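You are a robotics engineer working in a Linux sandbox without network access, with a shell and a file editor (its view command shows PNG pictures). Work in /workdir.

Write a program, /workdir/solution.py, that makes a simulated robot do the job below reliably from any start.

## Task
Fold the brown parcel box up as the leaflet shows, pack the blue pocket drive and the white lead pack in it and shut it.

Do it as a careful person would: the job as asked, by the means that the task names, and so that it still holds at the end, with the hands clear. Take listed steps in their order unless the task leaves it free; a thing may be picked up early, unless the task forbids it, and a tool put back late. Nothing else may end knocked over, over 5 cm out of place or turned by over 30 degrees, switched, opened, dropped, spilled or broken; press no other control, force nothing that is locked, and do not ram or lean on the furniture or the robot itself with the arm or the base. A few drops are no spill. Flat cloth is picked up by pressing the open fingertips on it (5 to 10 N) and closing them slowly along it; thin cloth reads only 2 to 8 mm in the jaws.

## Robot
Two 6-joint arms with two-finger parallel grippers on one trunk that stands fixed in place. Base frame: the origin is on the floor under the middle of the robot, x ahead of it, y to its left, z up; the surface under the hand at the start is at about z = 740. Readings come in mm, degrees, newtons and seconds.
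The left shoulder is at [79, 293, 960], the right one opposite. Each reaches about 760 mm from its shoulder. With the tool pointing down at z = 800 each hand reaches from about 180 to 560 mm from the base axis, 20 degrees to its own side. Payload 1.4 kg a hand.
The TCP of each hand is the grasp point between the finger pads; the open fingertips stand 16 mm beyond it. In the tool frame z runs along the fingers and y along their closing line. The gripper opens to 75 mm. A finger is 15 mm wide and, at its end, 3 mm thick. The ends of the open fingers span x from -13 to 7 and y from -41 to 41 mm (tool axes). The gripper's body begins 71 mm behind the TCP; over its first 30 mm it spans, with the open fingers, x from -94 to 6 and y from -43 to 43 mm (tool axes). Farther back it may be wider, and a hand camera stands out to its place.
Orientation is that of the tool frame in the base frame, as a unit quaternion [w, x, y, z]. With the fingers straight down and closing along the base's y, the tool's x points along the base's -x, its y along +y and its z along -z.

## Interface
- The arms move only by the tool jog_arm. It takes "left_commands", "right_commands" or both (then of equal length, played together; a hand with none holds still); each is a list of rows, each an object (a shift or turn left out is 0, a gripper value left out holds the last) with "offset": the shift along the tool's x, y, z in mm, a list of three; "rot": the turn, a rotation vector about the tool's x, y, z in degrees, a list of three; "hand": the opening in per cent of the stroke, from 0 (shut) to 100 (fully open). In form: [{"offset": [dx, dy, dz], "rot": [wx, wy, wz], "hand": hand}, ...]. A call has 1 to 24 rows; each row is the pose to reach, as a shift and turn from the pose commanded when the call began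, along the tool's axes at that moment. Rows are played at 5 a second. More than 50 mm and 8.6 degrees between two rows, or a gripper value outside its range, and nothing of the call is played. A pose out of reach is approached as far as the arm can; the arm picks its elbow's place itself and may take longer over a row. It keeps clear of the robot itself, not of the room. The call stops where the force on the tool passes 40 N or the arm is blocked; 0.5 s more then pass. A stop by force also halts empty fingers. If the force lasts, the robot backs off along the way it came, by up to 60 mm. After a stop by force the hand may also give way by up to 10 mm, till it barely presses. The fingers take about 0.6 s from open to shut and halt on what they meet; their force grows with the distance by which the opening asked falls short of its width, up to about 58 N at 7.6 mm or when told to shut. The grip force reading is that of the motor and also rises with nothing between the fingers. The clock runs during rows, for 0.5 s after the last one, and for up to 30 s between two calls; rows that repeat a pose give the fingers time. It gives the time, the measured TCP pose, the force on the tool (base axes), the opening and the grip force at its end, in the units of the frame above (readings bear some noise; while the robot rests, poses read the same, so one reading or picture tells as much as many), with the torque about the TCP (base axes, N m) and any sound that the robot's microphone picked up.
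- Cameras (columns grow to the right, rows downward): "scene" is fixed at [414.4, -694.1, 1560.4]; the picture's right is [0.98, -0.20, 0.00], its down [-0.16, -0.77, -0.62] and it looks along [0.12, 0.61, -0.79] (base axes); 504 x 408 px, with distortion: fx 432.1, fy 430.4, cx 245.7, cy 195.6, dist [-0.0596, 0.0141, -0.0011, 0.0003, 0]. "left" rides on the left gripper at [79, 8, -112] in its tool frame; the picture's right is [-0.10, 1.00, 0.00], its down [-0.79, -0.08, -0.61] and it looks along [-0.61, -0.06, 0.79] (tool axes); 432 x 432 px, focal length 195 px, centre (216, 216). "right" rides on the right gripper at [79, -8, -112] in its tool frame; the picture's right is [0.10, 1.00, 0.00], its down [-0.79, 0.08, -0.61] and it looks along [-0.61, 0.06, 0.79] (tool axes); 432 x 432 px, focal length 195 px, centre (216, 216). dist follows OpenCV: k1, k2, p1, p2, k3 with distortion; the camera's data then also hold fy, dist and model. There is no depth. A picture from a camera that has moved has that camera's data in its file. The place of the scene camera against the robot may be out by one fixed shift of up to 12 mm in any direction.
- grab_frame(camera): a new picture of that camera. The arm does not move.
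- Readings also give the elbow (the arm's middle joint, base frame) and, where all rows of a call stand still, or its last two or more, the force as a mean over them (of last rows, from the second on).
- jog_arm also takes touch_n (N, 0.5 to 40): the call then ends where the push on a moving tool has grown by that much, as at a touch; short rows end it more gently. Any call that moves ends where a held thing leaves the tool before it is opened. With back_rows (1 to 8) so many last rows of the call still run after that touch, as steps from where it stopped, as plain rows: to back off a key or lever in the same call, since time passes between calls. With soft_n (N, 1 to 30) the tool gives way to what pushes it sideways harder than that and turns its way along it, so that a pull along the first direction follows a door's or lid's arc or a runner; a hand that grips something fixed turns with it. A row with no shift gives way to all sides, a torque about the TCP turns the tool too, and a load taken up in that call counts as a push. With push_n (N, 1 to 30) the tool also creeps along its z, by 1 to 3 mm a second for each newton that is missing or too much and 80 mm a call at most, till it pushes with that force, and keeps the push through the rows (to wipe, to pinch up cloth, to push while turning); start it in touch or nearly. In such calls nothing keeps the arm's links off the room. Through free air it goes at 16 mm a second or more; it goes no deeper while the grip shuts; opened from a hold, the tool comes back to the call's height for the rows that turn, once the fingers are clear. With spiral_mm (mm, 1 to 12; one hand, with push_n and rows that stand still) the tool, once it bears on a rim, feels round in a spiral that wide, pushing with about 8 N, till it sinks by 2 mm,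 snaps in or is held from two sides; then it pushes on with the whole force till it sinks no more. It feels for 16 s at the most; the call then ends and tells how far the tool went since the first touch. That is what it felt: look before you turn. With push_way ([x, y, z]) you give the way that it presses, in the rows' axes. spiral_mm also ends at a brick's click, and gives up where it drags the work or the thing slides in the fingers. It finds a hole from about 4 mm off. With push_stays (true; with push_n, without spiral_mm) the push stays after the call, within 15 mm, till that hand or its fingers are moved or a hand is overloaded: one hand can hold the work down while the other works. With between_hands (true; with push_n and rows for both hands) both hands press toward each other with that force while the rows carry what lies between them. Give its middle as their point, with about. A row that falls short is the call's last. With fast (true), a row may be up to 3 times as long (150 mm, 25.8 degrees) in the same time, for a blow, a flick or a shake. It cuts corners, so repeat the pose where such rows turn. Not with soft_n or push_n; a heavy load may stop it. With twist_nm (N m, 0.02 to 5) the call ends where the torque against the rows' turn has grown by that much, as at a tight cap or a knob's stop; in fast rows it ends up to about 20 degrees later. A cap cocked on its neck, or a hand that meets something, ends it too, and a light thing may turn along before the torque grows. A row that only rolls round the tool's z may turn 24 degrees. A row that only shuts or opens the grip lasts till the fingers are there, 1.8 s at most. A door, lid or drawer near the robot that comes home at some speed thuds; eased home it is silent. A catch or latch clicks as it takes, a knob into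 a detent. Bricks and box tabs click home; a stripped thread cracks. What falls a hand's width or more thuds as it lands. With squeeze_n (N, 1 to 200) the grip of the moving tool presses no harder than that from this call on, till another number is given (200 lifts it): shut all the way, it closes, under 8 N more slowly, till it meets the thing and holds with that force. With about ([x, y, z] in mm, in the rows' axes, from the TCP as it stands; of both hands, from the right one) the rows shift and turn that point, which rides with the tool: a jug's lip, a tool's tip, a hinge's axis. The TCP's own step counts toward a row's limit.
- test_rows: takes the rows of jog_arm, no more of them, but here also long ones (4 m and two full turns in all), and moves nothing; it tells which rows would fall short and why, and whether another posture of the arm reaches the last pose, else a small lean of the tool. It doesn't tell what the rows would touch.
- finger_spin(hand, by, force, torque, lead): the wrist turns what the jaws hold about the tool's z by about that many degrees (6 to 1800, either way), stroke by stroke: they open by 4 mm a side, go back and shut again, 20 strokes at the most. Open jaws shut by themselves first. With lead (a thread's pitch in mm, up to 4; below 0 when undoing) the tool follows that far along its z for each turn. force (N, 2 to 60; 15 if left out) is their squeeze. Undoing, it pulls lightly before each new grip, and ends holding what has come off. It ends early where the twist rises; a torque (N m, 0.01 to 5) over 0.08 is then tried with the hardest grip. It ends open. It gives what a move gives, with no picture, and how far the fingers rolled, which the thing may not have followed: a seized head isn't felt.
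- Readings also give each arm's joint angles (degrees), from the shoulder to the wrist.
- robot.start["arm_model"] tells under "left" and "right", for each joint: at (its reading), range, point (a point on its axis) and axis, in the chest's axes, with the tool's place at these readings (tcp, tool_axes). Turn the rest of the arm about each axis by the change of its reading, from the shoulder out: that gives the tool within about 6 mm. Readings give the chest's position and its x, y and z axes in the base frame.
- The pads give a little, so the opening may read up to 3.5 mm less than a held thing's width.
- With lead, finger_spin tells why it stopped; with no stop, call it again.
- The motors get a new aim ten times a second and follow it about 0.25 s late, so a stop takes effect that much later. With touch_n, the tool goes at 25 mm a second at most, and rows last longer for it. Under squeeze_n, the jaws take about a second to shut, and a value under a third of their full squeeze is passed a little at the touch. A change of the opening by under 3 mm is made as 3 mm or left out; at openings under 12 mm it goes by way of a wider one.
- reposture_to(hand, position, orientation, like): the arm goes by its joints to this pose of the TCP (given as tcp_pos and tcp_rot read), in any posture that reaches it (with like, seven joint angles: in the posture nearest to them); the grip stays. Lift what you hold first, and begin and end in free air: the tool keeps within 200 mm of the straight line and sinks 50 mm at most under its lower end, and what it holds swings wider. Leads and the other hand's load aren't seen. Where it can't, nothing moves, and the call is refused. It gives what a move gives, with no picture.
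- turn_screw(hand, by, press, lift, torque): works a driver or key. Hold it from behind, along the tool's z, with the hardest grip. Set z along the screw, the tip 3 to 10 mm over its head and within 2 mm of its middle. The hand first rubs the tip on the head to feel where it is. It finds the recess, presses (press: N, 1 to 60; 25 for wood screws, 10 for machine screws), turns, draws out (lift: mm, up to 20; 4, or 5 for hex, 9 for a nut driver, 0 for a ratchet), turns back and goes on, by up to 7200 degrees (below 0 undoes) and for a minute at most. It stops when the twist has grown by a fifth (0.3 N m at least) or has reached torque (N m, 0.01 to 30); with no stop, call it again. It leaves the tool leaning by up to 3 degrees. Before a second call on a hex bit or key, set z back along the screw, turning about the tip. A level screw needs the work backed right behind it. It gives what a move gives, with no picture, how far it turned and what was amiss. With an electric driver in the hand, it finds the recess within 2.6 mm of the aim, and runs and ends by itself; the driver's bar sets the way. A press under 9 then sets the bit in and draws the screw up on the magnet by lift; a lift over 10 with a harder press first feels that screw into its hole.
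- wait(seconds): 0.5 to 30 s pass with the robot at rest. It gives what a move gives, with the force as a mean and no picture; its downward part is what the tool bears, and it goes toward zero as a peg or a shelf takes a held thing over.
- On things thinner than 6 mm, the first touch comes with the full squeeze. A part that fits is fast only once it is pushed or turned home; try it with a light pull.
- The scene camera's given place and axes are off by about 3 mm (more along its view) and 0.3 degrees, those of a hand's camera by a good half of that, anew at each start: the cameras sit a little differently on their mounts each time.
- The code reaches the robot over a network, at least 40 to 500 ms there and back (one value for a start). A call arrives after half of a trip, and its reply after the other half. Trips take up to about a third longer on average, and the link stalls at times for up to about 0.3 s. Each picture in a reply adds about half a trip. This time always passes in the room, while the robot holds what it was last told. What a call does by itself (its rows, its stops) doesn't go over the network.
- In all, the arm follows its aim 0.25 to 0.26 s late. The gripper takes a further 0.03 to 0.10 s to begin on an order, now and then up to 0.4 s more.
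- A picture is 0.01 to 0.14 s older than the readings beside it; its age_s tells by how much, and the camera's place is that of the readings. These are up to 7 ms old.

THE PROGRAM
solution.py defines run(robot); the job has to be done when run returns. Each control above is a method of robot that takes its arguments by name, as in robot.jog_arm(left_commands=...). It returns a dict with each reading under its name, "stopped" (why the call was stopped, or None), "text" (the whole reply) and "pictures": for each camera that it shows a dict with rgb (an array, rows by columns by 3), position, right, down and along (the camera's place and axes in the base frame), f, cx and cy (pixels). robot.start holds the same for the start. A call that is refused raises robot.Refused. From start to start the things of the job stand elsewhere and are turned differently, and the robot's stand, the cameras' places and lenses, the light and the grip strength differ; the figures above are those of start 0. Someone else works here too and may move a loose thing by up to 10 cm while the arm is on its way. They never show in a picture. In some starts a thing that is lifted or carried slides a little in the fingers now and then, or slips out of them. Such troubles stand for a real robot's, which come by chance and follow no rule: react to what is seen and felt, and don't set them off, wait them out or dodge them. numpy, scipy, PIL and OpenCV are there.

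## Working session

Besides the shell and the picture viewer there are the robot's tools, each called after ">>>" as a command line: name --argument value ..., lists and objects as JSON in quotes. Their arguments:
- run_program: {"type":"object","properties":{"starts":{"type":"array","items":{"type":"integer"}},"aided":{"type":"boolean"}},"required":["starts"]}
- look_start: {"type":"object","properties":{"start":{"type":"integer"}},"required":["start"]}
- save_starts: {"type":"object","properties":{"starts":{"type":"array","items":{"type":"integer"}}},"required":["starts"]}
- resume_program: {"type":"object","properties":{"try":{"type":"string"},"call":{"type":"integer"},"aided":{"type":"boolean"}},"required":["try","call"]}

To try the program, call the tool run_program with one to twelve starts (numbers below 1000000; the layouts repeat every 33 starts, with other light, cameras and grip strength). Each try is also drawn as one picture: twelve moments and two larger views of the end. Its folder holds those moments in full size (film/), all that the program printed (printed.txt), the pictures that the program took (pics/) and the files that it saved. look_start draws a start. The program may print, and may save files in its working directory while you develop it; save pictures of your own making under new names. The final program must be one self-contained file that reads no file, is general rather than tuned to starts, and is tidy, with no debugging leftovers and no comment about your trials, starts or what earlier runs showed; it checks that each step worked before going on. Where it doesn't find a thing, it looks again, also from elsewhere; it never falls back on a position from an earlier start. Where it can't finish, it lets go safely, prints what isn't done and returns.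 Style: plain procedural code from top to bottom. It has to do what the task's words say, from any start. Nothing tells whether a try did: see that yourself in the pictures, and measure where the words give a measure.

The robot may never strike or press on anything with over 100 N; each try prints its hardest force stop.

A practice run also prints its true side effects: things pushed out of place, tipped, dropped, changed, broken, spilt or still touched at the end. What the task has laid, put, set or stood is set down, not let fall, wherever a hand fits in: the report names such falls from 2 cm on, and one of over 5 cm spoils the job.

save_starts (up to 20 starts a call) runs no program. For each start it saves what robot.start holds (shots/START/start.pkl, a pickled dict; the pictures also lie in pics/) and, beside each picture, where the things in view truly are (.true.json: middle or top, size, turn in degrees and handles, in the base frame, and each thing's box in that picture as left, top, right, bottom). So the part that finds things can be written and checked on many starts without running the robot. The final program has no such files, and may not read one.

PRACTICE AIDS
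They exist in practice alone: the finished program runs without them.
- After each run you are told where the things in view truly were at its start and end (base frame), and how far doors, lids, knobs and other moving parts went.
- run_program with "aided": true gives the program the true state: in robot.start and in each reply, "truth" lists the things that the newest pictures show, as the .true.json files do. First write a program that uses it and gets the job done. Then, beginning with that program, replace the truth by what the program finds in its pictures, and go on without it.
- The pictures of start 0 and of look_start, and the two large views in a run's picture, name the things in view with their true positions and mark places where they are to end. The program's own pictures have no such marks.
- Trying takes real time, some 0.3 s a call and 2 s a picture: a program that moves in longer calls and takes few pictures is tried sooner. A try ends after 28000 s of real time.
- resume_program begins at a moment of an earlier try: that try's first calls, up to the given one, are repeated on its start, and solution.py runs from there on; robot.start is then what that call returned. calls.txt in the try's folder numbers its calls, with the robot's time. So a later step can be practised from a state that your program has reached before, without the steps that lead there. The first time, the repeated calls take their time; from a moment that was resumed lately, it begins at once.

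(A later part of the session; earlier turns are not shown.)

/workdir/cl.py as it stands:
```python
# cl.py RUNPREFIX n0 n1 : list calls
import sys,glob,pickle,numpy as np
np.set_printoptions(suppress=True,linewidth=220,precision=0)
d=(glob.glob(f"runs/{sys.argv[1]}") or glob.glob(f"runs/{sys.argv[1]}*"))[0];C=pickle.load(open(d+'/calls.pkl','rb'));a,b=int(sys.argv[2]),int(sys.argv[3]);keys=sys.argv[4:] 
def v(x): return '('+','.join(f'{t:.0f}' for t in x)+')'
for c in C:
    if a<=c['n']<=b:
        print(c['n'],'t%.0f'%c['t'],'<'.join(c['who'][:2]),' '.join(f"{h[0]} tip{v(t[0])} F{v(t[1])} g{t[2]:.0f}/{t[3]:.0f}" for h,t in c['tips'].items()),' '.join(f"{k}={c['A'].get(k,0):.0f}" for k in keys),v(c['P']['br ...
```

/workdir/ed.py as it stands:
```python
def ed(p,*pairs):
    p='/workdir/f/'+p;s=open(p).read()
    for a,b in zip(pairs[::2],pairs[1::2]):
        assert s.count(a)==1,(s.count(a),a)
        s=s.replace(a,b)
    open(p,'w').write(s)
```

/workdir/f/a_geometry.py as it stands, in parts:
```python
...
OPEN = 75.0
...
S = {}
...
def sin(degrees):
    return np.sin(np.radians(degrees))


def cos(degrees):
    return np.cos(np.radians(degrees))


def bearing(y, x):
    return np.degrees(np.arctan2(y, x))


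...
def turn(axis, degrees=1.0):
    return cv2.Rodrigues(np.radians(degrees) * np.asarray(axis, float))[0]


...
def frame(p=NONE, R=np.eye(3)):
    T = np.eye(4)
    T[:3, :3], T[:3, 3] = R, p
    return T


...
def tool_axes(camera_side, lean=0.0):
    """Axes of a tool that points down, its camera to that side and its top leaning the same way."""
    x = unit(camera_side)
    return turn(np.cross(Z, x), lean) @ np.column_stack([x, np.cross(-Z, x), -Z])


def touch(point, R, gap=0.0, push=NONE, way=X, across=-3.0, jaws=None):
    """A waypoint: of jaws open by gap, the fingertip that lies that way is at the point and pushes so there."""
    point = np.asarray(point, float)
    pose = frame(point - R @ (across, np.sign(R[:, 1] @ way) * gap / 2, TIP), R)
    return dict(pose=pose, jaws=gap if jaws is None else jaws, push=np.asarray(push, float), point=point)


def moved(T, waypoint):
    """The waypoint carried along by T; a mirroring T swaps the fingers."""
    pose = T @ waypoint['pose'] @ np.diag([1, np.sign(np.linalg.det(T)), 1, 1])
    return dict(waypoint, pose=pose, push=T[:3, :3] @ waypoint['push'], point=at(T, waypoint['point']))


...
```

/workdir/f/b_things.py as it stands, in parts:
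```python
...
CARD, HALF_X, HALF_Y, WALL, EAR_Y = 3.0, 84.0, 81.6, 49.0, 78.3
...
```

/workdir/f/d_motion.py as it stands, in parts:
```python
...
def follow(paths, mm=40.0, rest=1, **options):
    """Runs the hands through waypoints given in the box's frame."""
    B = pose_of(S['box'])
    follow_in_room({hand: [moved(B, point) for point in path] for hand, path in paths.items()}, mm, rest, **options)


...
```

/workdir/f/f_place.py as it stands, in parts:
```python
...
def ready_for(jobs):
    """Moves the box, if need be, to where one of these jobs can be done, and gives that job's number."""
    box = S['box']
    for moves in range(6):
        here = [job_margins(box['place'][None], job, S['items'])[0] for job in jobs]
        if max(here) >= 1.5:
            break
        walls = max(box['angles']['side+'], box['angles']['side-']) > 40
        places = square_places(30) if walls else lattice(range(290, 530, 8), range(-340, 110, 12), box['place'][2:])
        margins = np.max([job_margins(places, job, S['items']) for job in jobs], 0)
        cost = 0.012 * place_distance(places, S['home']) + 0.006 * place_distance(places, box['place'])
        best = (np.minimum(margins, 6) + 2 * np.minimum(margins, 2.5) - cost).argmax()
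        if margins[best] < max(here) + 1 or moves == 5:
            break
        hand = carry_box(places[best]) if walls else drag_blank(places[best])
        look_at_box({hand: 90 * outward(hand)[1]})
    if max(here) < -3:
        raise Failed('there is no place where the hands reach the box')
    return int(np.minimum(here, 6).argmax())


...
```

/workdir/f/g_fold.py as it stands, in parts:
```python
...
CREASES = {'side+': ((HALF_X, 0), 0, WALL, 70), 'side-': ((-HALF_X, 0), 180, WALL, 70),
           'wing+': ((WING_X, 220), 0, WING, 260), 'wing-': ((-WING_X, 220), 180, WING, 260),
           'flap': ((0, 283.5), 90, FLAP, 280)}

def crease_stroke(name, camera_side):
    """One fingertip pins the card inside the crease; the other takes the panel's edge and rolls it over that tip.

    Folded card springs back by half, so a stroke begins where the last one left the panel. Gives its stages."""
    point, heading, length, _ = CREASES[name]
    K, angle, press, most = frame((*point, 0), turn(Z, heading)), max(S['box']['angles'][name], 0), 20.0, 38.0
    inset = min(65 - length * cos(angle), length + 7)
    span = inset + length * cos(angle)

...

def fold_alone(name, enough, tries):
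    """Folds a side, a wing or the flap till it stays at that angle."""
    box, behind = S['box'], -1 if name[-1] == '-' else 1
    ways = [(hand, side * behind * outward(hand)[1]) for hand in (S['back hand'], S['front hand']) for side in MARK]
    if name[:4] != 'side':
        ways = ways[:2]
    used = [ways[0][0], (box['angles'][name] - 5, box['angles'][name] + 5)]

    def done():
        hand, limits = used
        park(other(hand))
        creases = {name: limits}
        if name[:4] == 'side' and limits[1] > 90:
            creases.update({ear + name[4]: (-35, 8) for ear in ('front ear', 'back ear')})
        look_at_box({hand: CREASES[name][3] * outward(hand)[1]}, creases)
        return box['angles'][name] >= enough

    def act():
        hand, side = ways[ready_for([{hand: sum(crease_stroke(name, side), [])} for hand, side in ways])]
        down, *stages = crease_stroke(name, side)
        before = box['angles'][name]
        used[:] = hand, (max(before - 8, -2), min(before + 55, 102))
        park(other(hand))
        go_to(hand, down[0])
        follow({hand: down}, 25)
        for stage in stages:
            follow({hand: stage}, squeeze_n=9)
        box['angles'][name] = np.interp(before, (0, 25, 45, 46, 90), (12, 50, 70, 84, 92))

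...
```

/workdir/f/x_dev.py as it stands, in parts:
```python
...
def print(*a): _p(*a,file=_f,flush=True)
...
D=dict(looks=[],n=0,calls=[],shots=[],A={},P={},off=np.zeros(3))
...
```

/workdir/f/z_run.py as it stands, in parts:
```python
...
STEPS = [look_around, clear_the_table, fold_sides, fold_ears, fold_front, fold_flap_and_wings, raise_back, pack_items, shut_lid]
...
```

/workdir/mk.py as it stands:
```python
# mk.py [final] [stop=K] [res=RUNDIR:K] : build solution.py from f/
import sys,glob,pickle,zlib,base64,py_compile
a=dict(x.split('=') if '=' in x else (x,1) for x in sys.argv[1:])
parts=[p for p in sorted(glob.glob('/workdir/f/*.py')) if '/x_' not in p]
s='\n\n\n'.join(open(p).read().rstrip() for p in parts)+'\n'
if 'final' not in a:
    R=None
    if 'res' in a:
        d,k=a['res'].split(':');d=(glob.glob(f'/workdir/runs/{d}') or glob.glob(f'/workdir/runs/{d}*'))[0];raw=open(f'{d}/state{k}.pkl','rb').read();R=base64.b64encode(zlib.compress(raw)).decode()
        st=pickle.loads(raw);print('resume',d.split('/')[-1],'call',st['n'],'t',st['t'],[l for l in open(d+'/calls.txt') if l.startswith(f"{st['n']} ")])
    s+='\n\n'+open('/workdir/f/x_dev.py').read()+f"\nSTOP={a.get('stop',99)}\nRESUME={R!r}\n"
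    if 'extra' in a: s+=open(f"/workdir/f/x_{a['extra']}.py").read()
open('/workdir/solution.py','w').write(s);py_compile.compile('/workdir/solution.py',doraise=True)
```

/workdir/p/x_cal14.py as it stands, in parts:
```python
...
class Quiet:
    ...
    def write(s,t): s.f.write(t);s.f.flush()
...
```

>>> run_program --starts '[14,0,2]' --aided true

```text
start 14: the program ran to its end; ended at 345 s after 143 calls; force stops 1, the hardest at 40 N; side effects: none; picture: runs/055_start14/film.png
truly, at the start (base frame, mm): brown parcel box middle [457.0, -95.0, 741.0], turned -170.0 degrees; blue pocket drive middle [451.0, 251.0, 748.0], turned 68.0 degrees; brown parcel box inside top [458.0, -97.0, 743.0], turned -170.0 degrees; white lead pack middle [299.0, 215.0, 750.0], turned -19.0 degrees; brown parcel box right side middle [350.0, -114.0, 741.0], turned to 0.0 degrees (shut 90.0, open 0.0); brown parcel box right front ear middle [332.0, -8.0, 741.0], turned to -0.0 degrees (shut 90.0, open 0.0); brown parcel box front wall middle [439.0, 9.0, 741.0], turned to -0.0 degrees (shut 90.0, open 0.0); brown parcel box right back ear middle [368.0, -218.0, 741.0], turned to 0.0 degrees (shut 90.0, open 0.0); brown parcel box wall top middle [435.0, 37.0, 741.0], turned to -0.0 degrees (shut 90.0, open 0.0); brown parcel box inner wall middle [430.0, 64.0, 741.0], turned to 0.0 degrees (shut 90.0, open 0.0); brown parcel box back wall middle [475.0, -200.0, 741.0], turned to -0.0 degrees (shut 90.0, open 0.0); brown parcel box left side middle [565.0, -77.0, 741.0], turned to 0.0 degrees (shut 90.0, open 0.0); brown parcel box left front ear middle [546.0, 29.0, 741.0], turned to -0.0 degrees (shut 90.0, open 0.0); brown parcel box right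 lid wing middle [396.0, -320.0, 741.0], turned to 0.0 degrees (shut 90.0, open 0.0); brown parcel box left back ear middle [582.0, -181.0, 741.0], turned to 0.0 degrees (shut 90.0, open 0.0); brown parcel box lid middle [493.0, -300.0, 741.0], turned to 0.0 degrees (shut 90.0, open 0.0)
truly, at the end (base frame, mm): brown parcel box middle [306.0, -116.0, 742.0], turned -162.0 degrees; blue pocket drive middle [451.0, 251.0, 748.0], turned 68.0 degrees; brown parcel box inside top [307.0, -118.0, 743.0], turned -162.0 degrees; white lead pack middle [299.0, 215.0, 750.0], turned -19.0 degrees; brown parcel box left back ear middle [422.0, -190.0, 766.0], turned to -0.8 degrees (shut 90.0, open 0.0); brown parcel box back wall middle [338.0, -218.0, 742.0], turned to -0.0 degrees (shut 90.0, open 0.0); brown parcel box left side middle [390.0, -90.0, 766.0], turned to 81.6 degrees (shut 90.0, open 0.0); brown parcel box right back ear middle [235.0, -250.0, 742.0], turned to 0.5 degrees (shut 90.0, open 0.0); brown parcel box lid middle [369.0, -314.0, 741.0], turned to 0.0 degrees (shut 90.0, open 0.0); brown parcel box right side middle [203.0, -149.0, 742.0], turned to 0.4 degrees (shut 90.0, open 0.0); brown parcel box left lid wing middle [464.0, -287.0, 742.0], turned to 0.3 degrees (shut 90.0, open 0.0); brown parcel box right lid wing middle [276.0, -347.0, 742.0], turned to 0.0 degrees (shut 90.0, open 0.0); brown parcel box front wall middle [274.0, -15.0, 742.0], turned to 0.1 degrees (shut 90.0, open 0.0); brown parcel box left front ear middle [357.0, 13.0, 766.0], turned to -0.8 degrees (shut 90.0, open 0.0); brown parcel box wall top middle [265.0, 12.0, 742.0], turned to -0.1 degrees (shut 90.0, open 0.0); brown parcel box right front ear middle [170.0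, -47.0, 742.0], turned to 0.2 degrees (shut 90.0, open 0.0)
truly, parts that move: brown parcel box right side turns from 90 (shut) to 0 (open) degrees: 0 at the start, 0 to 0.4 on the way, 0.4 at the end; brown parcel box right front ear turns from 90 (shut) to 0 (open) degrees: -0 at the start, -0 to 0.3 on the way, 0.2 at the end; brown parcel box front wall turns from 90 (shut) to 0 (open) degrees: -0 at the start, -0 to 0.4 on the way, 0.1 at the end; brown parcel box right back ear turns from 90 (shut) to 0 (open) degrees: 0 at the start, 0 to 0.6 on the way, 0.5 at the end; brown parcel box wall top turns from 90 (shut) to 0 (open) degrees: -0 at the start, -0.1 to -0 on the way, -0.1 at the end; brown parcel box inner wall turns from 90 (shut) to 0 (open) degrees: 0 at the start, 0 to 0 on the way, -0 at the end; brown parcel box back wall turns from 90 (shut) to 0 (open) degrees: -0 at the start, -0 to 0.1 on the way, -0 at the end; brown parcel box left side turns from 90 (shut) to 0 (open) degrees: 0 at the start, 0 to 139 on the way, 81.6 at the end

start 0: the program ran to its end; ended at 296 s after 136 calls; force stops 0; side effects: none; picture: runs/055_start0/film.png
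truly, at the start (base frame, mm): brown parcel box middle [527.0, -114.0, 741.0], turned 167.0 degrees; blue pocket drive middle [673.0, 95.0, 748.0], turned -155.0 degrees; brown parcel box inside top [527.0, -115.0, 743.0], turned 167.0 degrees; white lead pack middle [490.0, 202.0, 750.0], turned -130.0 degrees; brown parcel box lid flap middle [460.0, -410.0, 741.0], turned to 0.0 degrees (shut 90.0, open 0.0); brown parcel box right front ear middle [445.0, 15.0, 741.0], turned to -0.0 degrees (shut 90.0, open 0.0); brown parcel box right lid wing middle [385.0, -297.0, 741.0], turned to 0.0 degrees (shut 90.0, open 0.0); brown parcel box inner wall middle [562.0, 44.0, 741.0], turned to 0.0 degrees (shut 90.0, open 0.0); brown parcel box lid middle [482.0, -316.0, 741.0], turned to 0.0 degrees (shut 90.0, open 0.0); brown parcel box wall top middle [556.0, 17.0, 741.0], turned to -0.0 degrees (shut 90.0, open 0.0); brown parcel box front wall middle [550.0, -10.0, 741.0], turned to -0.0 degrees (shut 90.0, open 0.0); brown parcel box right side middle [421.0, -90.0, 741.0], turned to 0.0 degrees (shut 90.0, open 0.0); brown parcel box left lid wing middle [577.0, -340.0, 741.0], turned to 0.0 degrees (shut 90.0, open 0.0); brown parcel box right back ear middle [398.0, -193.0, 741.0], turned to 0.0 degrees (shut 90.0, open 0.0); brown parcel box back wall middle [504.0, -217.0, 741.0], turned to -0.0 degrees (shut 90.0, open 0.0); brown parcel box left front ear middle [656.0, -33.0, 741.0], turned to -0.0 degrees (shut 90.0, open 0.0)
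truly, at the end (base frame, mm): brown parcel box middle [355.0, -84.0, 741.0], turned 167.0 degrees; blue pocket drive middle [673.0, 95.0, 748.0], turned -155.0 degrees; brown parcel box inside top [354.0, -86.0, 743.0], turned 167.0 degrees; white lead pack middle [490.0, 202.0, 750.0], turned -130.0 degrees; brown parcel box left back ear middle [418.0, -207.0, 766.0], turned to -1.1 degrees (shut 90.0, open 0.0); brown parcel box back wall middle [332.0, -188.0, 741.0], turned to 0.0 degrees (shut 90.0, open 0.0); brown parcel box left side middle [440.0, -104.0, 766.0], turned to 81.8 degrees (shut 90.0, open 0.0); brown parcel box right back ear middle [226.0, -164.0, 742.0], turned to 0.3 degrees (shut 90.0, open 0.0); brown parcel box lid middle [310.0, -287.0, 741.0], turned to -0.0 degrees (shut 90.0, open 0.0); brown parcel box right side middle [249.0, -61.0, 742.0], turned to 0.5 degrees (shut 90.0, open 0.0); brown parcel box left lid wing middle [405.0, -311.0, 742.0], turned to 0.4 degrees (shut 90.0, open 0.0); brown parcel box right lid wing middle [213.0, -268.0, 742.0], turned to 0.2 degrees (shut 90.0, open 0.0); brown parcel box front wall middle [378.0, 19.0, 742.0], turned to 0.2 degrees (shut 90.0, open 0.0); brown parcel box left front ear middle [464.0, 1.0, 766.0], turned to -1.1 degrees (shut 90.0, open 0.0); brown parcel box wall top middle [384.0, 46.0, 742.0], turned to -0.1 degrees (shut 90.0, open 0.0); brown parcel box right front ear middle [272.0, 44.0, 742.0], turned to 0.2 degrees (shut 90.0, open 0.0)
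truly, parts that move: brown parcel box lid flap turns from 90 (shut) to 0 (open) degrees: 0 at the start, 0 to 0 on the way, -0 at the end; brown parcel box right front ear turns from 90 (shut) to 0 (open) degrees: -0 at the start, -0 to 0.3 on the way, 0.2 at the end; brown parcel box right lid wing turns from 90 (shut) to 0 (open) degrees: 0 at the start, 0 to 0.2 on the way, 0.2 at the end; brown parcel box inner wall turns from 90 (shut) to 0 (open) degrees: 0 at the start, 0 to 0 on the way, -0 at the end; brown parcel box lid turns from 90 (shut) to 0 (open) degrees: 0 at the start, -0.1 to 0 on the way, -0 at the end; brown parcel box wall top turns from 90 (shut) to 0 (open) degrees: -0 at the start, -0.1 to -0 on the way, -0.1 at the end; brown parcel box front wall turns from 90 (shut) to 0 (open) degrees: -0 at the start, -0 to 0.5 on the way, 0.2 at the end; brown parcel box right side turns from 90 (shut) to 0 (open) degrees: 0 at the start, 0 to 0.5 on the way, 0.5 at the end

start 2: the program ran to its end; ended at 341 s after 135 calls; force stops 2, the hardest at 40 N; side effects: none; picture: runs/055_start2/film.png
truly, at the start (base frame, mm): brown parcel box middle [328.0, -24.0, 741.0], turned -169.0 degrees; blue pocket drive middle [448.0, 198.0, 748.0], turned -48.0 degrees; brown parcel box inside top [329.0, -25.0, 743.0], turned -169.0 degrees; white lead pack middle [317.0, 272.0, 750.0], turned 179.0 degrees; brown parcel box right side middle [222.0, -45.0, 741.0], turned to 0.0 degrees (shut 90.0, open 0.0); brown parcel box right back ear middle [242.0, -148.0, 741.0], turned to 0.0 degrees (shut 90.0, open 0.0); brown parcel box right front ear middle [201.0, 61.0, 741.0], turned to -0.0 degrees (shut 90.0, open 0.0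); brown parcel box back wall middle [349.0, -128.0, 741.0], turned to -0.0 degrees (shut 90.0, open 0.0); brown parcel box front wall middle [308.0, 81.0, 741.0], turned to -0.0 degrees (shut 90.0, open 0.0); brown parcel box wall top middle [302.0, 108.0, 741.0], turned to -0.0 degrees (shut 90.0, open 0.0); brown parcel box inner wall middle [297.0, 135.0, 741.0], turned to 0.0 degrees (shut 90.0, open 0.0); brown parcel box left side middle [435.0, -2.0, 741.0], turned to 0.0 degrees (shut 90.0, open 0.0); brown parcel box left back ear middle [455.0, -106.0, 741.0], turned to 0.0 degrees (shut 90.0, open 0.0); brown parcel box left front ear middle [414.0, 103.0, 741.0], turned to -0.0 degrees (shut 90.0, open 0.0); brown parcel box right lid wing middle [273.0, -249.0, 741.0], turned to 0.0 degrees (shut 90.0, open 0.0); brown parcel box lid middle [369.0, -227.0, 741.0], turned to 0.0 degrees (shut 90.0, open 0.0)
truly, at the end (base frame, mm): brown parcel box middle [269.0, -39.0, 741.0], turned -166.0 degrees; blue pocket drive middle [448.0, 198.0, 748.0], turned -48.0 degrees; brown parcel box inside top [270.0, -41.0, 743.0], turned -166.0 degrees; white lead pack middle [317.0, 272.0, 750.0], turned 179.0 degrees; brown parcel box back wall middle [295.0, -143.0, 742.0], turned to 0.0 degrees (shut 90.0, open 0.0); brown parcel box left back ear middle [380.0, -121.0, 766.0], turned to -0.9 degrees (shut 90.0, open 0.0); brown parcel box left side middle [355.0, -18.0, 766.0], turned to 81.7 degrees (shut 90.0, open 0.0); brown parcel box right back ear middle [189.0, -168.0, 742.0], turned to 0.3 degrees (shut 90.0, open 0.0); brown parcel box lid middle [319.0, -241.0, 742.0], turned to -0.0 degrees (shut 90.0, open 0.0); brown parcel box right side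 middle [164.0, -65.0, 742.0], turned to 0.3 degrees (shut 90.0, open 0.0); brown parcel box left lid wing middle [415.0, -220.0, 742.0], turned to 0.2 degrees (shut 90.0, open 0.0); brown parcel box right lid wing middle [224.0, -267.0, 742.0], turned to 0.0 degrees (shut 90.0, open 0.0); brown parcel box front wall middle [244.0, 64.0, 742.0], turned to 0.1 degrees (shut 90.0, open 0.0); brown parcel box left front ear middle [329.0, 86.0, 766.0], turned to -0.9 degrees (shut 90.0, open 0.0); brown parcel box wall top middle [238.0, 91.0, 742.0], turned to -0.1 degrees (shut 90.0, open 0.0); brown parcel box right front ear middle [138.0, 39.0, 742.0], turned to 0.1 degrees (shut 90.0, open 0.0)
truly, parts that move: brown parcel box right side turns from 90 (shut) to 0 (open) degrees: 0 at the start, 0 to 0.3 on the way, 0.3 at the end; brown parcel box right back ear turns from 90 (shut) to 0 (open) degrees: 0 at the start, 0 to 0.4 on the way, 0.3 at the end; brown parcel box right front ear turns from 90 (shut) to 0 (open) degrees: -0 at the start, -0 to 0.3 on the way, 0.1 at the end; brown parcel box back wall turns from 90 (shut) to 0 (open) degrees: -0 at the start, -0 to 0.1 on the way, 0 at the end; brown parcel box front wall turns from 90 (shut) to 0 (open) degrees: -0 at the start, -0 to 0.4 on the way, 0.1 at the end; brown parcel box wall top turns from 90 (shut) to 0 (open) degrees: -0 at the start, -0.1 to -0 on the way, -0.1 at the end; brown parcel box inner wall turns from 90 (shut) to 0 (open) degrees: 0 at the start, -0.1 to 0 on the way, -0.1 at the end; brown parcel box left side turns from 90 (shut) to 0 (open) degrees: 0 at the start, 0 to 140.7 on the way, 81.7 at the end
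```

```bash
cd /workdir; for d in runs/055_*; do echo "## $d"; cut -c1-200 $d/out.txt | tail -n +5 | head -18; done; python3 cl.py 055_start14 58 125 side- 'front ear-' | grep -v 'travel\|rise' | cut -c1-170 | sed 's/<fold_alone:[0-9]*//'
```

```text
## runs/055_start0
51 t110 look [ 526 -118  167] err [ 0.5 -0.7 -0. ] s-=-1(0)
58 t123 look [ 403 -100  162] err [ 0.6 -0.8 -0.3] 
66 t141 look [ 407 -101  162] err [ 0.9 -0.8 -0.3] s-=-1(0)
74 t158 look [ 410 -101  162] err [ 0.7 -1.6 -0.4] s-=-1(0)
82 t176 look [ 414 -102  162] err [ 1.  -1.4 -0.6] s-=1(1)
90 t194 look [ 410 -101  162] err [ 0.5 -1.1 -0.1] s-=16(15)
98 t212 look [397 -98 163] err [ 0.9 -1.1 -0.3] s-=34(29)
106 t230 look [395 -98 163] err [ 1.4 -2.  -0. ] s-=59(56)
116 t253 look [385 -95 165] err [ 1.3 -0.5 -0.5] s-=81(79) fe-=-1(-0) be-=1(0)
126 t274 look [371 -92 166] err [ 0.9 -1.  -0.5] s-=82(81) fe-=-2(-1) be-=-0(-1)
136 t296 look [355 -88 167] err [ 1.  -1.3  0. ] s-=83(82) fe-=-2(-1) be-=-0(-1)
FAILED Folding the side- did not work s-:82
real 286
## runs/055_start14
51 t122 look [453 -99 189] err [-0.2  0.2 -0. ] s-=-1(0)
58 t135 look [400 -86 191] err [-0.2  0.7  0.3] 
68 t163 look [402 -87 191] err [0.2 0.1 0. ] s-=3(3)
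78 t191 look [403 -86 191] err [-0.   0.7  0. ] s-=7(7)
88 t219 look [389 -91 190] err [ 0.7 -0.   0.5] s-=23(21)
96 t236 look [374 -95 191] err [ 0.6  0.9 -0.3] s-=41(37)
104 t254 look [372 -94 191] err [ 0.   0.7 -0.1] s-=69(68) fe-=-1(-1) be-=-1(-1)
114 t277 look [360 -97 192] err [-0.5  1.9  0.8] s-=79(78) fe-=-2(-1) be-=-0(-1)
  !! 120 ['act:1111', 'fold_alone:1114'] ['stopped in row 8 (right hand): the force on the tool passed its limit at 40 N (the readings are from after the stop); the commanded pose is now the measured 
Folding the side-: stopped in row 8 (right hand): the force on the tool passed its limit at 40 N (the readings are from after the stop); the commanded pose is now the measured one.
123 t300 look [ 334 -106  195] err [-0.4  2.1  0.8] s-=82(81) fe-=-2(-1) be-=-0(-1)
133 t322 look [ 318 -114  196] err [ 0.1  1.4 -0.1] s-=82(81) fe-=-1(-1) be-=-0(-1)
143 t345 look [ 301 -119  198] err [-0.8  1.5  0. ] s-=82(82) fe-=-2(-1) be-=-0(-1)
FAILED Folding the side- did not work s-:82
real 323
## runs/055_start2
51 t123 look [337 -24 191] err [ 0.2 -0.3 -0.1] s-=-1(0)
61 t150 look [341 -23 191] err [ 0.8 -0.6 -0.3] s-=-0(0)
71 t177 look [342 -22 191] err [-0.6  0.1 -0.3] s-=0(1)
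81 t205 look [343 -23 191] err [-0.2 -1.1 -0.7] s-=20(20)
  !! 85 ['act:1111', 'fold_alone:1114'] ['stopped in row 3 (right hand): the force on the tool passed its limit at 40 N (the readings are from after the stop); the commanded pose is now the measured o
Folding the side-: stopped in row 3 (right hand): the force on the tool passed its limit at 40 N (the readings are from after the stop); the commanded pose is now the measured one.
90 t230 look [343 -23 191] err [-0.3 -0.9 -0.5] s-=21(20)
100 t257 look [327 -26 190] err [ 0.7 -0.8 -0.6] s-=37(33)
108 t275 look [324 -26 190] err [ 0.2 -0.7 -0.6] s-=69(68) fe-=-1(-1) be-=-1(-1)
118 t302 look [312 -28 191] err [-0.4 -0.1 -0.3] s-=81(80) fe-=-1(0) be-=1(0)
  !! 122 ['act:1111', 'fold_alone:1114'] ['stopped in row 8 (right hand): the force on the tool passed its limit at 40 N (the readings are from after the stop); the commanded pose is now the measured 
Folding the side-: stopped in row 8 (right hand): the force on the tool passed its limit at 40 N (the readings are from after the stop); the commanded pose is now the measured one.
125 t318 look [291 -35 193] err [-0.5  0.5  0.3] s-=81(80) fe-=-1(0) be-=1(0)
135 t341 look [278 -39 194] err [ 0.3 -0.5 -0.5] s-=83(82) fe-=-2(-1) be-=-0(-1)
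FAILED Folding the side- did not work s-:82
real 310
61 t146 act:1109 r tip(-103,5,-3) F(1,-0,19) g74/0 side-=0 front ear-=-0 (404,-83,-169,1,0)
62 t148 act:1111 r tip(-102,3,-4) F(3,1,17) g65/9 side-=0 front ear-=0 (406,-83,-169,1,0)
63 t151 act:1111 r tip(-80,3,9) F(-4,-1,14) g46/0 side-=3 front ear-=0 (406,-83,-169,1,0)
64 t154 act:1111 r tip(-108,1,97) F(5,1,-0) g75/0 side-=3 front ear-=0 (406,-83,-169,1,0)
71 t174 act:1109 r tip(-104,5,-4) F(7,2,21) g74/0 side-=3 front ear-=0 (406,-83,-169,1,0)
72 t176 act:1111 r tip(-103,4,-4) F(3,1,20) g65/9 side-=3 front ear-=0 (409,-83,-169,1,0)
73 t179 act:1111 r tip(-82,4,9) F(-3,1,15) g45/0 side-=7 front ear-=0 (408,-83,-169,1,0)
74 t182 act:1111 r tip(-104,0,97) F(5,2,-0) g75/0 side-=7 front ear-=0 (407,-83,-169,1,0)
81 t202 act:1109 r tip(-103,3,-4) F(7,3,21) g74/0 side-=7 front ear-=0 (407,-83,-169,1,0)
82 t204 act:1111 r tip(-102,4,-4) F(-3,-0,20) g65/9 side-=7 front ear-=0 (409,-83,-169,1,0)
83 t206 act:1111 r tip(-82,5,10) F(-4,0,13) g46/1 side-=42 front ear-=0 (394,-88,-169,1,0)
84 t210 act:1111 r tip(-106,1,93) F(6,1,-1) g75/0 side-=21 front ear-=0 (392,-87,-170,1,0)
90 t225 act:1109 r tip(-101,-0,-4) F(9,2,19) g74/0 side-=21 front ear-=0 (392,-87,-170,1,0)
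91 t227 act:1111 r tip(-99,-1,-4) F(2,0,20) g64/12 side-=21 front ear-=0 (394,-87,-170,1,0)
92 t229 act:1111 r tip(-81,-3,11) F(-5,0,11) g46/4 side-=71 front ear-=0 (387,-89,-169,1,0)
93 t232 act:1111 r tip(-104,2,95) F(6,1,-1) g75/0 side-=37 front ear-=0 (377,-92,-168,1,0)
98 t242 act:1109 r tip(-92,0,-3) F(1,-1,18) g74/0 side-=37 front ear-=0 (377,-92,-168,1,0)
99 t244 act:1111 r tip(-90,0,-3) F(-2,-2,18) g62/6 side-=42 front ear-=0 (379,-91,-169,1,0)
100 t248 act:1111 r tip(-60,-2,3) F(-4,-2,12) g16/6 side-=136 front ear-=-1 (378,-91,-169,1,0)
101 t250 act:1111 r tip(-92,2,96) F(4,1,-1) g75/0 side-=68 front ear-=-1 (376,-91,-168,1,0)
106 t260 act:1109 r tip(-72,-0,-3) F(7,2,18) g74/0 side-=68 front ear-=-1 (376,-91,-168,1,0)
107 t262 act:1111 r tip(-68,0,-3) F(4,-0,16) g55/6 side-=78 front ear-=-1 (380,-91,-168,1,0)
108 t266 act:1111 r tip(-49,-2,9) F(-4,0,12) g38/0 side-=127 front ear-=-1 (379,-91,-168,1,0)
109 t268 act:1111 r tip(-60,-4,5) F(-1,0,18) g18/7 side-=139 front ear-=-8 (378,-91,-168,1,0)
110 t271 act:1111 r tip(-48,-4,8) F(-4,-1,12) g36/0 side-=114 front ear-=-1 (365,-94,-168,1,0)
111 t274 act:1111 r tip(-74,1,97) F(5,2,-0) g75/0 side-=78 front ear-=-1 (364,-95,-168,2,0)
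116 t283 act:1109 r tip(-65,0,-3) F(2,-2,20) g74/0 side-=78 front ear-=-1 (364,-95,-168,1,0)
117 t285 act:1111 r tip(-57,-1,-2) F(-4,-2,17) g56/13 side-=90 front ear-=-1 (365,-94,-168,1,0)
118 t288 act:1111 r tip(-40,-2,11) F(-1,-1,16) g44/0 side-=128 front ear-=-1 (364,-95,-168,1,0)
119 t291 act:1111 r tip(-57,-5,5) F(-3,0,15) g24/3 side-=139 front ear-=-7 (364,-95,-168,1,0)
120 t294 act:1111 r tip(-54,-8,17) F(-1,0,2) g44/1 side-=100 front ear-=-1 (348,-99,-165,1,0) stopped in row 8 (right hand): the force on the tool passed 
121 t297 back_off:654 r tip(-20,-4,105) F(-1,1,-2) g55/0 side-=81 front ear-=-1 (338,-104,-165,2,0)
125 t305 act:1109 r tip(-65,-3,-2) F(1,-1,16) g74/0 side-=81 front ear-=-1 (338,-104,-165,1,0)
```

```bash
cd /workdir; python3 - <<'E'
s=open('f/g_fold.py').read()
a=s.index('def crease_stroke');b=s.index('def fold_alone')
new='''PAR = dict(inset=10, tilt=-5, squeeze=14, rows=6, lead=4)


def crease_stroke(name, camera_side):
    """One fingertip pins the card inside the crease; the other takes the panel's edge and rolls it over that tip.

    Folded card springs back by half, so a stroke begins where the last one left the panel, and the last one
    presses the panel nearly flat. Gives the stroke's stages."""
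    point, heading, length, _ = CREASES[name]
    K, angle, press, most = frame((*point, 0), turn(Z, heading)), max(S['box']['angles'][name], 0), 20.0, 38.0
    inset = PAR['inset'] if angle < 4 else min(66 - length * cos(angle), length + 7)
    tilt, span, rim = PAR['tilt'] if angle < 4 else -3, inset + length * cos(angle), length * sin(angle)

    def axes(roll):
        return turn(Y, -roll) @ tool_axes(camera_side * Y)

    def pin(roll, gap, force, lift=0.0, jaws=None, inward=0.0, lead=0.0):
        return moved(K, touch((-inset - inward, 0, CARD + lift), axes(roll), gap, (lead, 0, -force), -X, jaws=jaws))

    def gap_at(roll):
        folds = np.arange(angle, 100 + roll)
        along, up = inset + length * cos(folds), length * sin(folds) - 1.5
        miss = np.abs(up * cos(roll) - along * sin(roll) - (rim + span * sin(3) - 1.5))
        return (along * cos(roll) + up * sin(roll))[miss.argmin()] if len(folds) else span

    def flatten(fold, force):
        s = inset * sin(most)
        along, up = s * cos(fold) + 1.5 * sin(fold), s * sin(fold) - 1.5 * cos(fold) + 1.5
        gap, slant = np.hypot(inset + along, up - CARD), 0.6 * (180 - fold)
        roll = min(most, bearing(up - CARD - 2, inset + along))
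        return moved(K, touch((along, 0, up), axes(roll), gap, (-force * sin(slant), 0, -force * cos(slant))))

    stages = [[pin(tilt, min(span + 11, OPEN), force, lift, inward=3) for lift, force in
               ((55 + rim, 0), (15 + rim, 0), (17, 0), (4, 0), (-1, 0), (0, press / 2), (0, press))]]
    rolls = np.linspace(tilt, most, PAR['rows'] + 1 if angle < 4 else 9)
    if angle < 55:
        gap = gap_at(most)
        stages += [[pin(tilt, span, press, jaws=span - 13)] * 4, [pin(a, gap_at(a), press, jaws=gap_at(a) - 13) for a in rolls[1:]]]
        if angle > 30:
            gaps = np.linspace(gap, inset * cos(most), 5)[1:]
            stages[-1] += [pin(most, gap, press, jaws=max(gap - 13, gaps[-1] - 4), lead=-3) for gap in gaps]
            gap = gaps[-1]
    else:
        gap = inset * cos(most) + 1.5
        stages += [[pin(a, OPEN, press, inward=3) for a in rolls[1:-2]] + [pin(most, 66, press, lead=-2)],
                   [pin(most, g, press, lead=-4) for g in np.linspace(60, gap, 5)]]
        folds = np.linspace(134, 166, 7)
        stages += [[flatten(fold, length / 3) for fold in folds],
                   [flatten(fold, length / 3 * (fold - 110) / 66) for fold in folds[-2::-1]] + [pin(most, gap, press / 2)]]
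    out = [pin(most - 20 * t, gap + t * (OPEN - gap), press * (0.9 - 0.8 * t), lead=PAR['lead']) for t in np.arange(1, 7) / 6]
    return stages + [out + [pin(most - back, OPEN, 0, lift) for lift, back in ((4, 20), (25, 26), (55, 32), (90, 36))]]


'''
s=s[:a]+new+s[b:]
s=s.replace("follow({hand: stage}, squeeze_n=9)","follow({hand: stage}, squeeze_n=PAR['squeeze'])")
s=s.replace("np.interp(before, (0, 25, 45, 46, 90), (12, 50, 70, 84, 92))","np.interp(before, (0, 25, 54, 55, 90), (12, 48, 72, 84, 92))")
open('f/g_fold.py','w').write(s)
E
cat > f/x_e1.py <<'E'
VAR=[dict(inset=10,tilt=-5,squeeze=14,rows=6),dict(inset=10,tilt=-3,squeeze=14,rows=8),dict(inset=10,tilt=-5,squeeze=20,rows=6),dict(inset=16,tilt=-5,squeeze=14,rows=6),dict(inset=10,tilt=-7,squeeze=14,rows=6)]
def exp():
    k0=int(D['P']['brown parcel box'][0]//70)
    for i,name in enumerate(['flap','wing+','wing-','side+','side-']):
        PAR.update(VAR[(i+k0)%5]);print('VAR',name,PAR)
        try: fold_alone(name,5,1)
        except Failed: pass
    PAR.update(VAR[0])
    for name in ('side-','side+'):
        try: fold_alone(name,85,6)
        except Failed: pass
STEPS[2]=exp
E
sed -i "s/        if name\[:4\] == 'side' and limits\[1\] > 90:/        if name[:4] == 'side' and limits[1] > 90:/" f/g_fold.py; python3 mock.py 14 0; python3 mk.py stop=3 extra=e1
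```

```text
14 |1 home[388 -84 180] |2 drag_[402 -88 189] |3 |4 |5 |6 |7 carry[388 -72 180] move_[425 -76 0] move_[353 -76 0] |8 {'l:move_item:118<w:45<act:179': -2} t 855 pics 64 cpu 4
0 |1 home[388 -84 180] |2 drag_[378 -100 167] |3 carry[388 -84 180] |4 |5 |6 |7 move_[425 -88 0] pull_[563 136 115] move_[353 -88 0] |8 carry[388 -84 174]  t 819 pics 67 cpu 4
```

```bash
cd /workdir; python3 - <<'E'
from ed import ed
ed('f_place.py',"return int(np.minimum(here, 6).argmax())","return int(np.minimum(here, 2).argmax())")
E
python3 mk.py stop=3 extra=e1
```

```text
(no output)
```

>>> run_program --starts '[14,0,2]' --aided true

```text
start 14: the program ran to its end; ended at 475 s after 218 calls; force stops 0; side effects: none; picture: runs/056_start14/film.png
truly, at the start (base frame, mm): brown parcel box middle [457.0, -95.0, 741.0], turned -170.0 degrees; blue pocket drive middle [451.0, 251.0, 748.0], turned 68.0 degrees; brown parcel box inside top [458.0, -97.0, 743.0], turned -170.0 degrees; white lead pack middle [299.0, 215.0, 750.0], turned -19.0 degrees; brown parcel box right side middle [350.0, -114.0, 741.0], turned to 0.0 degrees (shut 90.0, open 0.0); brown parcel box right front ear middle [332.0, -8.0, 741.0], turned to -0.0 degrees (shut 90.0, open 0.0); brown parcel box front wall middle [439.0, 9.0, 741.0], turned to -0.0 degrees (shut 90.0, open 0.0); brown parcel box right back ear middle [368.0, -218.0, 741.0], turned to 0.0 degrees (shut 90.0, open 0.0); brown parcel box wall top middle [435.0, 37.0, 741.0], turned to -0.0 degrees (shut 90.0, open 0.0); brown parcel box inner wall middle [430.0, 64.0, 741.0], turned to 0.0 degrees (shut 90.0, open 0.0); brown parcel box back wall middle [475.0, -200.0, 741.0], turned to -0.0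 degrees (shut 90.0, open 0.0); brown parcel box left side middle [565.0, -77.0, 741.0], turned to 0.0 degrees (shut 90.0, open 0.0); brown parcel box left front ear middle [546.0, 29.0, 741.0], turned to -0.0 degrees (shut 90.0, open 0.0); brown parcel box right lid wing middle [396.0, -320.0, 741.0], turned to 0.0 degrees (shut 90.0, open 0.0); brown parcel box left back ear middle [582.0, -181.0, 741.0], turned to 0.0 degrees (shut 90.0, open 0.0); brown parcel box lid middle [493.0, -300.0, 741.0], turned to 0.0 degrees (shut 90.0, open 0.0)
truly, at the end (base frame, mm): brown parcel box middle [378.0, -98.0, 741.0], turned -172.0 degrees; blue pocket drive middle [451.0, 251.0, 748.0], turned 68.0 degrees; brown parcel box inside top [378.0, -99.0, 743.0], turned -172.0 degrees; white lead pack middle [299.0, 215.0, 750.0], turned -19.0 degrees; brown parcel box back wall middle [393.0, -203.0, 741.0], turned to -0.0 degrees (shut 90.0, open 0.0); brown parcel box right back ear middle [306.0, -215.0, 766.0], turned to -1.2 degrees (shut 90.0, open 0.0); brown parcel box left back ear middle [480.0, -190.0, 766.0], turned to -3.7 degrees (shut 90.0, open 0.0); brown parcel box right side middle [291.0, -110.0, 766.0], turned to 82.8 degrees (shut 90.0, open 0.0); brown parcel box left side middle [464.0, -86.0, 766.0], turned to 83.2 degrees (shut 90.0, open 0.0); brown parcel box lid middle [407.0, -303.0, 741.0], turned to 0.0 degrees (shut 90.0, open 0.0); brown parcel box right lid wing middle [311.0, -320.0, 747.0], turned to 17.1 degrees (shut 90.0, open 0.0); brown parcel box left lid wing middle [504.0, -292.0, 745.0], turned to 10.8 degrees (shut 90.0, open 0.0); brown parcel box front wall middle [363.0, 7.0, 742.0], turned to 0.1 degrees (shut 90.0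, open 0.0); brown parcel box right front ear middle [276.0, -4.0, 766.0], turned to -1.0 degrees (shut 90.0, open 0.0); brown parcel box left front ear middle [450.0, 21.0, 766.0], turned to -3.4 degrees (shut 90.0, open 0.0); brown parcel box wall top middle [359.0, 35.0, 742.0], turned to -0.1 degrees (shut 90.0, open 0.0)
truly, parts that move: brown parcel box right side turns from 90 (shut) to 0 (open) degrees: 0 at the start, 0 to 143.5 on the way, 82.8 at the end; brown parcel box right front ear turns from 90 (shut) to 0 (open) degrees: -0 at the start, -13.9 to 0.5 on the way, -1 at the end; brown parcel box front wall turns from 90 (shut) to 0 (open) degrees: -0 at the start, -0 to 0.5 on the way, 0.1 at the end; brown parcel box right back ear turns from 90 (shut) to 0 (open) degrees: 0 at the start, -14.1 to 0.2 on the way, -1.2 at the end; brown parcel box wall top turns from 90 (shut) to 0 (open) degrees: -0 at the start, -0.1 to -0 on the way, -0.1 at the end; brown parcel box inner wall turns from 90 (shut) to 0 (open) degrees: 0 at the start, 0 to 0 on the way, -0 at the end; brown parcel box back wall turns from 90 (shut) to 0 (open) degrees: -0 at the start, -0.2 to 0.2 on the way, -0 at the end; brown parcel box left side turns from 90 (shut) to 0 (open) degrees: 0 at the start, 0 to 144 on the way, 83.2 at the end

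start 0: the program ran to its end; ended at 443 s after 225 calls; force stops 0; side effects: none; picture: runs/056_start0/film.png
truly, at the start (base frame, mm): brown parcel box middle [527.0, -114.0, 741.0], turned 167.0 degrees; blue pocket drive middle [673.0, 95.0, 748.0], turned -155.0 degrees; brown parcel box inside top [527.0, -115.0, 743.0], turned 167.0 degrees; white lead pack middle [490.0, 202.0, 750.0], turned -130.0 degrees; brown parcel box lid flap middle [460.0, -410.0, 741.0], turned to 0.0 degrees (shut 90.0, open 0.0); brown parcel box right front ear middle [445.0, 15.0, 741.0], turned to -0.0 degrees (shut 90.0, open 0.0); brown parcel box right lid wing middle [385.0, -297.0, 741.0], turned to 0.0 degrees (shut 90.0, open 0.0); brown parcel box inner wall middle [562.0, 44.0, 741.0], turned to 0.0 degrees (shut 90.0, open 0.0); brown parcel box lid middle [482.0, -316.0, 741.0], turned to 0.0 degrees (shut 90.0, open 0.0); brown parcel box wall top middle [556.0, 17.0, 741.0], turned to -0.0 degrees (shut 90.0, open 0.0); brown parcel box front wall middle [550.0, -10.0, 741.0], turned to -0.0 degrees (shut 90.0, open 0.0); brown parcel box right side middle [421.0, -90.0, 741.0], turned to 0.0 degrees (shut 90.0, open 0.0); brown parcel box left lid wing middle [577.0, -340.0, 741.0], turned to 0.0 degrees (shut 90.0, open 0.0); brown parcel box right back ear middle [398.0, -193.0, 741.0], turned to 0.0 degrees (shut 90.0, open 0.0); brown parcel box back wall middle [504.0, -217.0, 741.0], turned to -0.0 degrees (shut 90.0, open 0.0); brown parcel box left front ear middle [656.0, -33.0, 741.0], turned to -0.0 degrees (shut 90.0, open 0.0)
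truly, at the end (base frame, mm): brown parcel box middle [368.0, -73.0, 741.0], turned 164.0 degrees; blue pocket drive middle [673.0, 95.0, 748.0], turned -155.0 degrees; brown parcel box inside top [368.0, -75.0, 743.0], turned 164.0 degrees; white lead pack middle [490.0, 202.0, 750.0], turned -130.0 degrees; brown parcel box back wall middle [338.0, -175.0, 742.0], turned to 0.0 degrees (shut 90.0, open 0.0); brown parcel box right back ear middle [254.0, -150.0, 766.0], turned to -0.2 degrees (shut 90.0, open 0.0); brown parcel box left back ear middle [422.0, -199.0, 766.0], turned to -1.2 degrees (shut 90.0, open 0.0); brown parcel box right side middle [283.0, -48.0, 766.0], turned to 79.5 degrees (shut 90.0, open 0.0); brown parcel box left side middle [452.0, -98.0, 766.0], turned to 83.3 degrees (shut 90.0, open 0.0); brown parcel box lid middle [310.0, -272.0, 742.0], turned to -0.0 degrees (shut 90.0, open 0.0); brown parcel box right lid wing middle [215.0, -248.0, 744.0], turned to 8.0 degrees (shut 90.0, open 0.0); brown parcel box left lid wing middle [404.0, -303.0, 742.0], turned to 0.2 degrees (shut 90.0, open 0.0); brown parcel box front wall middle [398.0, 29.0, 742.0], turned to 0.1 degrees (shut 90.0, open 0.0); brown parcel box right front ear middle [313.0, 55.0, 766.0], turned to -0.2 degrees (shut 90.0, open 0.0); brown parcel box left front ear middle [482.0, 5.0, 766.0], turned to -0.9 degrees (shut 90.0, open 0.0); brown parcel box wall top middle [406.0, 56.0, 742.0], turned to -0.1 degrees (shut 90.0, open 0.0)
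truly, parts that move: brown parcel box lid flap turns from 90 (shut) to 0 (open) degrees: 0 at the start, 0 to 1.4 on the way, 1.4 at the end; brown parcel box right front ear turns from 90 (shut) to 0 (open) degrees: -0 at the start, -11.8 to 0.5 on the way, -0.2 at the end; brown parcel box right lid wing turns from 90 (shut) to 0 (open) degrees: 0 at the start, 0 to 8 on the way, 8 at the end; brown parcel box inner wall turns from 90 (shut) to 0 (open) degrees: 0 at the start, 0 to 0 on the way, -0 at the end; brown parcel box lid turns from 90 (shut) to 0 (open) degrees: 0 at the start, -0.2 to 0.1 on the way, -0 at the end; brown parcel box wall top turns from 90 (shut) to 0 (open) degrees: -0 at the start, -0.1 to -0 on the way, -0.1 at the end; brown parcel box front wall turns from 90 (shut) to 0 (open) degrees: -0 at the start, -0 to 0.5 on the way, 0.1 at the end; brown parcel box right side turns from 90 (shut) to 0 (open) degrees: 0 at the start, 0 to 142.1 on the way, 79.5 at the end

start 2: the program ran to its end; ended at 486 s after 228 calls; force stops 1, the hardest at 40 N; side effects: none; picture: runs/056_start2/film.png
truly, at the start (base frame, mm): brown parcel box middle [328.0, -24.0, 741.0], turned -169.0 degrees; blue pocket drive middle [448.0, 198.0, 748.0], turned -48.0 degrees; brown parcel box inside top [329.0, -25.0, 743.0], turned -169.0 degrees; white lead pack middle [317.0, 272.0, 750.0], turned 179.0 degrees; brown parcel box right side middle [222.0, -45.0, 741.0], turned to 0.0 degrees (shut 90.0, open 0.0); brown parcel box right back ear middle [242.0, -148.0, 741.0], turned to 0.0 degrees (shut 90.0, open 0.0); brown parcel box right front ear middle [201.0, 61.0, 741.0], turned to -0.0 degrees (shut 90.0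, open 0.0); brown parcel box back wall middle [349.0, -128.0, 741.0], turned to -0.0 degrees (shut 90.0, open 0.0); brown parcel box front wall middle [308.0, 81.0, 741.0], turned to -0.0 degrees (shut 90.0, open 0.0); brown parcel box wall top middle [302.0, 108.0, 741.0], turned to -0.0 degrees (shut 90.0, open 0.0); brown parcel box inner wall middle [297.0, 135.0, 741.0], turned to 0.0 degrees (shut 90.0, open 0.0); brown parcel box left side middle [435.0, -2.0, 741.0], turned to 0.0 degrees (shut 90.0, open 0.0); brown parcel box left back ear middle [455.0, -106.0, 741.0], turned to 0.0 degrees (shut 90.0, open 0.0); brown parcel box left front ear middle [414.0, 103.0, 741.0], turned to -0.0 degrees (shut 90.0, open 0.0); brown parcel box right lid wing middle [273.0, -249.0, 741.0], turned to 0.0 degrees (shut 90.0, open 0.0); brown parcel box lid middle [369.0, -227.0, 741.0], turned to 0.0 degrees (shut 90.0, open 0.0)
truly, at the end (base frame, mm): brown parcel box middle [364.0, -99.0, 741.0], turned 172.0 degrees; blue pocket drive middle [448.0, 198.0, 748.0], turned -48.0 degrees; brown parcel box inside top [364.0, -101.0, 743.0], turned 172.0 degrees; white lead pack middle [317.0, 272.0, 750.0], turned 179.0 degrees; brown parcel box back wall middle [349.0, -204.0, 742.0], turned to 0.1 degrees (shut 90.0, open 0.0); brown parcel box left back ear middle [436.0, -216.0, 766.0], turned to -0.5 degrees (shut 90.0, open 0.0); brown parcel box right back ear middle [246.0, -189.0, 755.0], turned to 0.5 degrees (shut 90.0, open 0.0); brown parcel box left side middle [450.0, -111.0, 766.0], turned to 82.5 degrees (shut 90.0, open 0.0); brown parcel box right side middle [260.0, -84.0, 754.0], turned to 31.7 degrees (shut 90.0, open 0.0); brown parcel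 box lid middle [335.0, -304.0, 742.0], turned to -0.2 degrees (shut 90.0, open 0.0); brown parcel box right lid wing middle [238.0, -294.0, 745.0], turned to 9.3 degrees (shut 90.0, open 0.0); brown parcel box left lid wing middle [431.0, -321.0, 748.0], turned to 21.1 degrees (shut 90.0, open 0.0); brown parcel box front wall middle [379.0, 6.0, 742.0], turned to 0.3 degrees (shut 90.0, open 0.0); brown parcel box left front ear middle [466.0, -5.0, 766.0], turned to -0.5 degrees (shut 90.0, open 0.0); brown parcel box right front ear middle [275.0, 22.0, 754.0], turned to 0.1 degrees (shut 90.0, open 0.0); brown parcel box wall top middle [383.0, 34.0, 742.0], turned to -0.1 degrees (shut 90.0, open 0.0)
truly, parts that move: brown parcel box right side turns from 90 (shut) to 0 (open) degrees: 0 at the start, 0 to 69.5 on the way, 31.7 at the end; brown parcel box right back ear turns from 90 (shut) to 0 (open) degrees: 0 at the start, 0 to 0.5 on the way, 0.5 at the end; brown parcel box right front ear turns from 90 (shut) to 0 (open) degrees: -0 at the start, -0 to 0.3 on the way, 0.1 at the end; brown parcel box back wall turns from 90 (shut) to 0 (open) degrees: -0 at the start, -0.3 to 0.2 on the way, 0.1 at the end; brown parcel box front wall turns from 90 (shut) to 0 (open) degrees: -0 at the start, -0 to 0.7 on the way, 0.3 at the end; brown parcel box wall top turns from 90 (shut) to 0 (open) degrees: -0 at the start, -0.1 to -0 on the way, -0.1 at the end; brown parcel box inner wall turns from 90 (shut) to 0 (open) degrees: 0 at the start, -0.1 to 0 on the way, -0.1 at the end; brown parcel box left side turns from 90 (shut) to 0 (open) degrees: 0 at the start, 0 to 143.2 on the way, 82.5 at the end
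```

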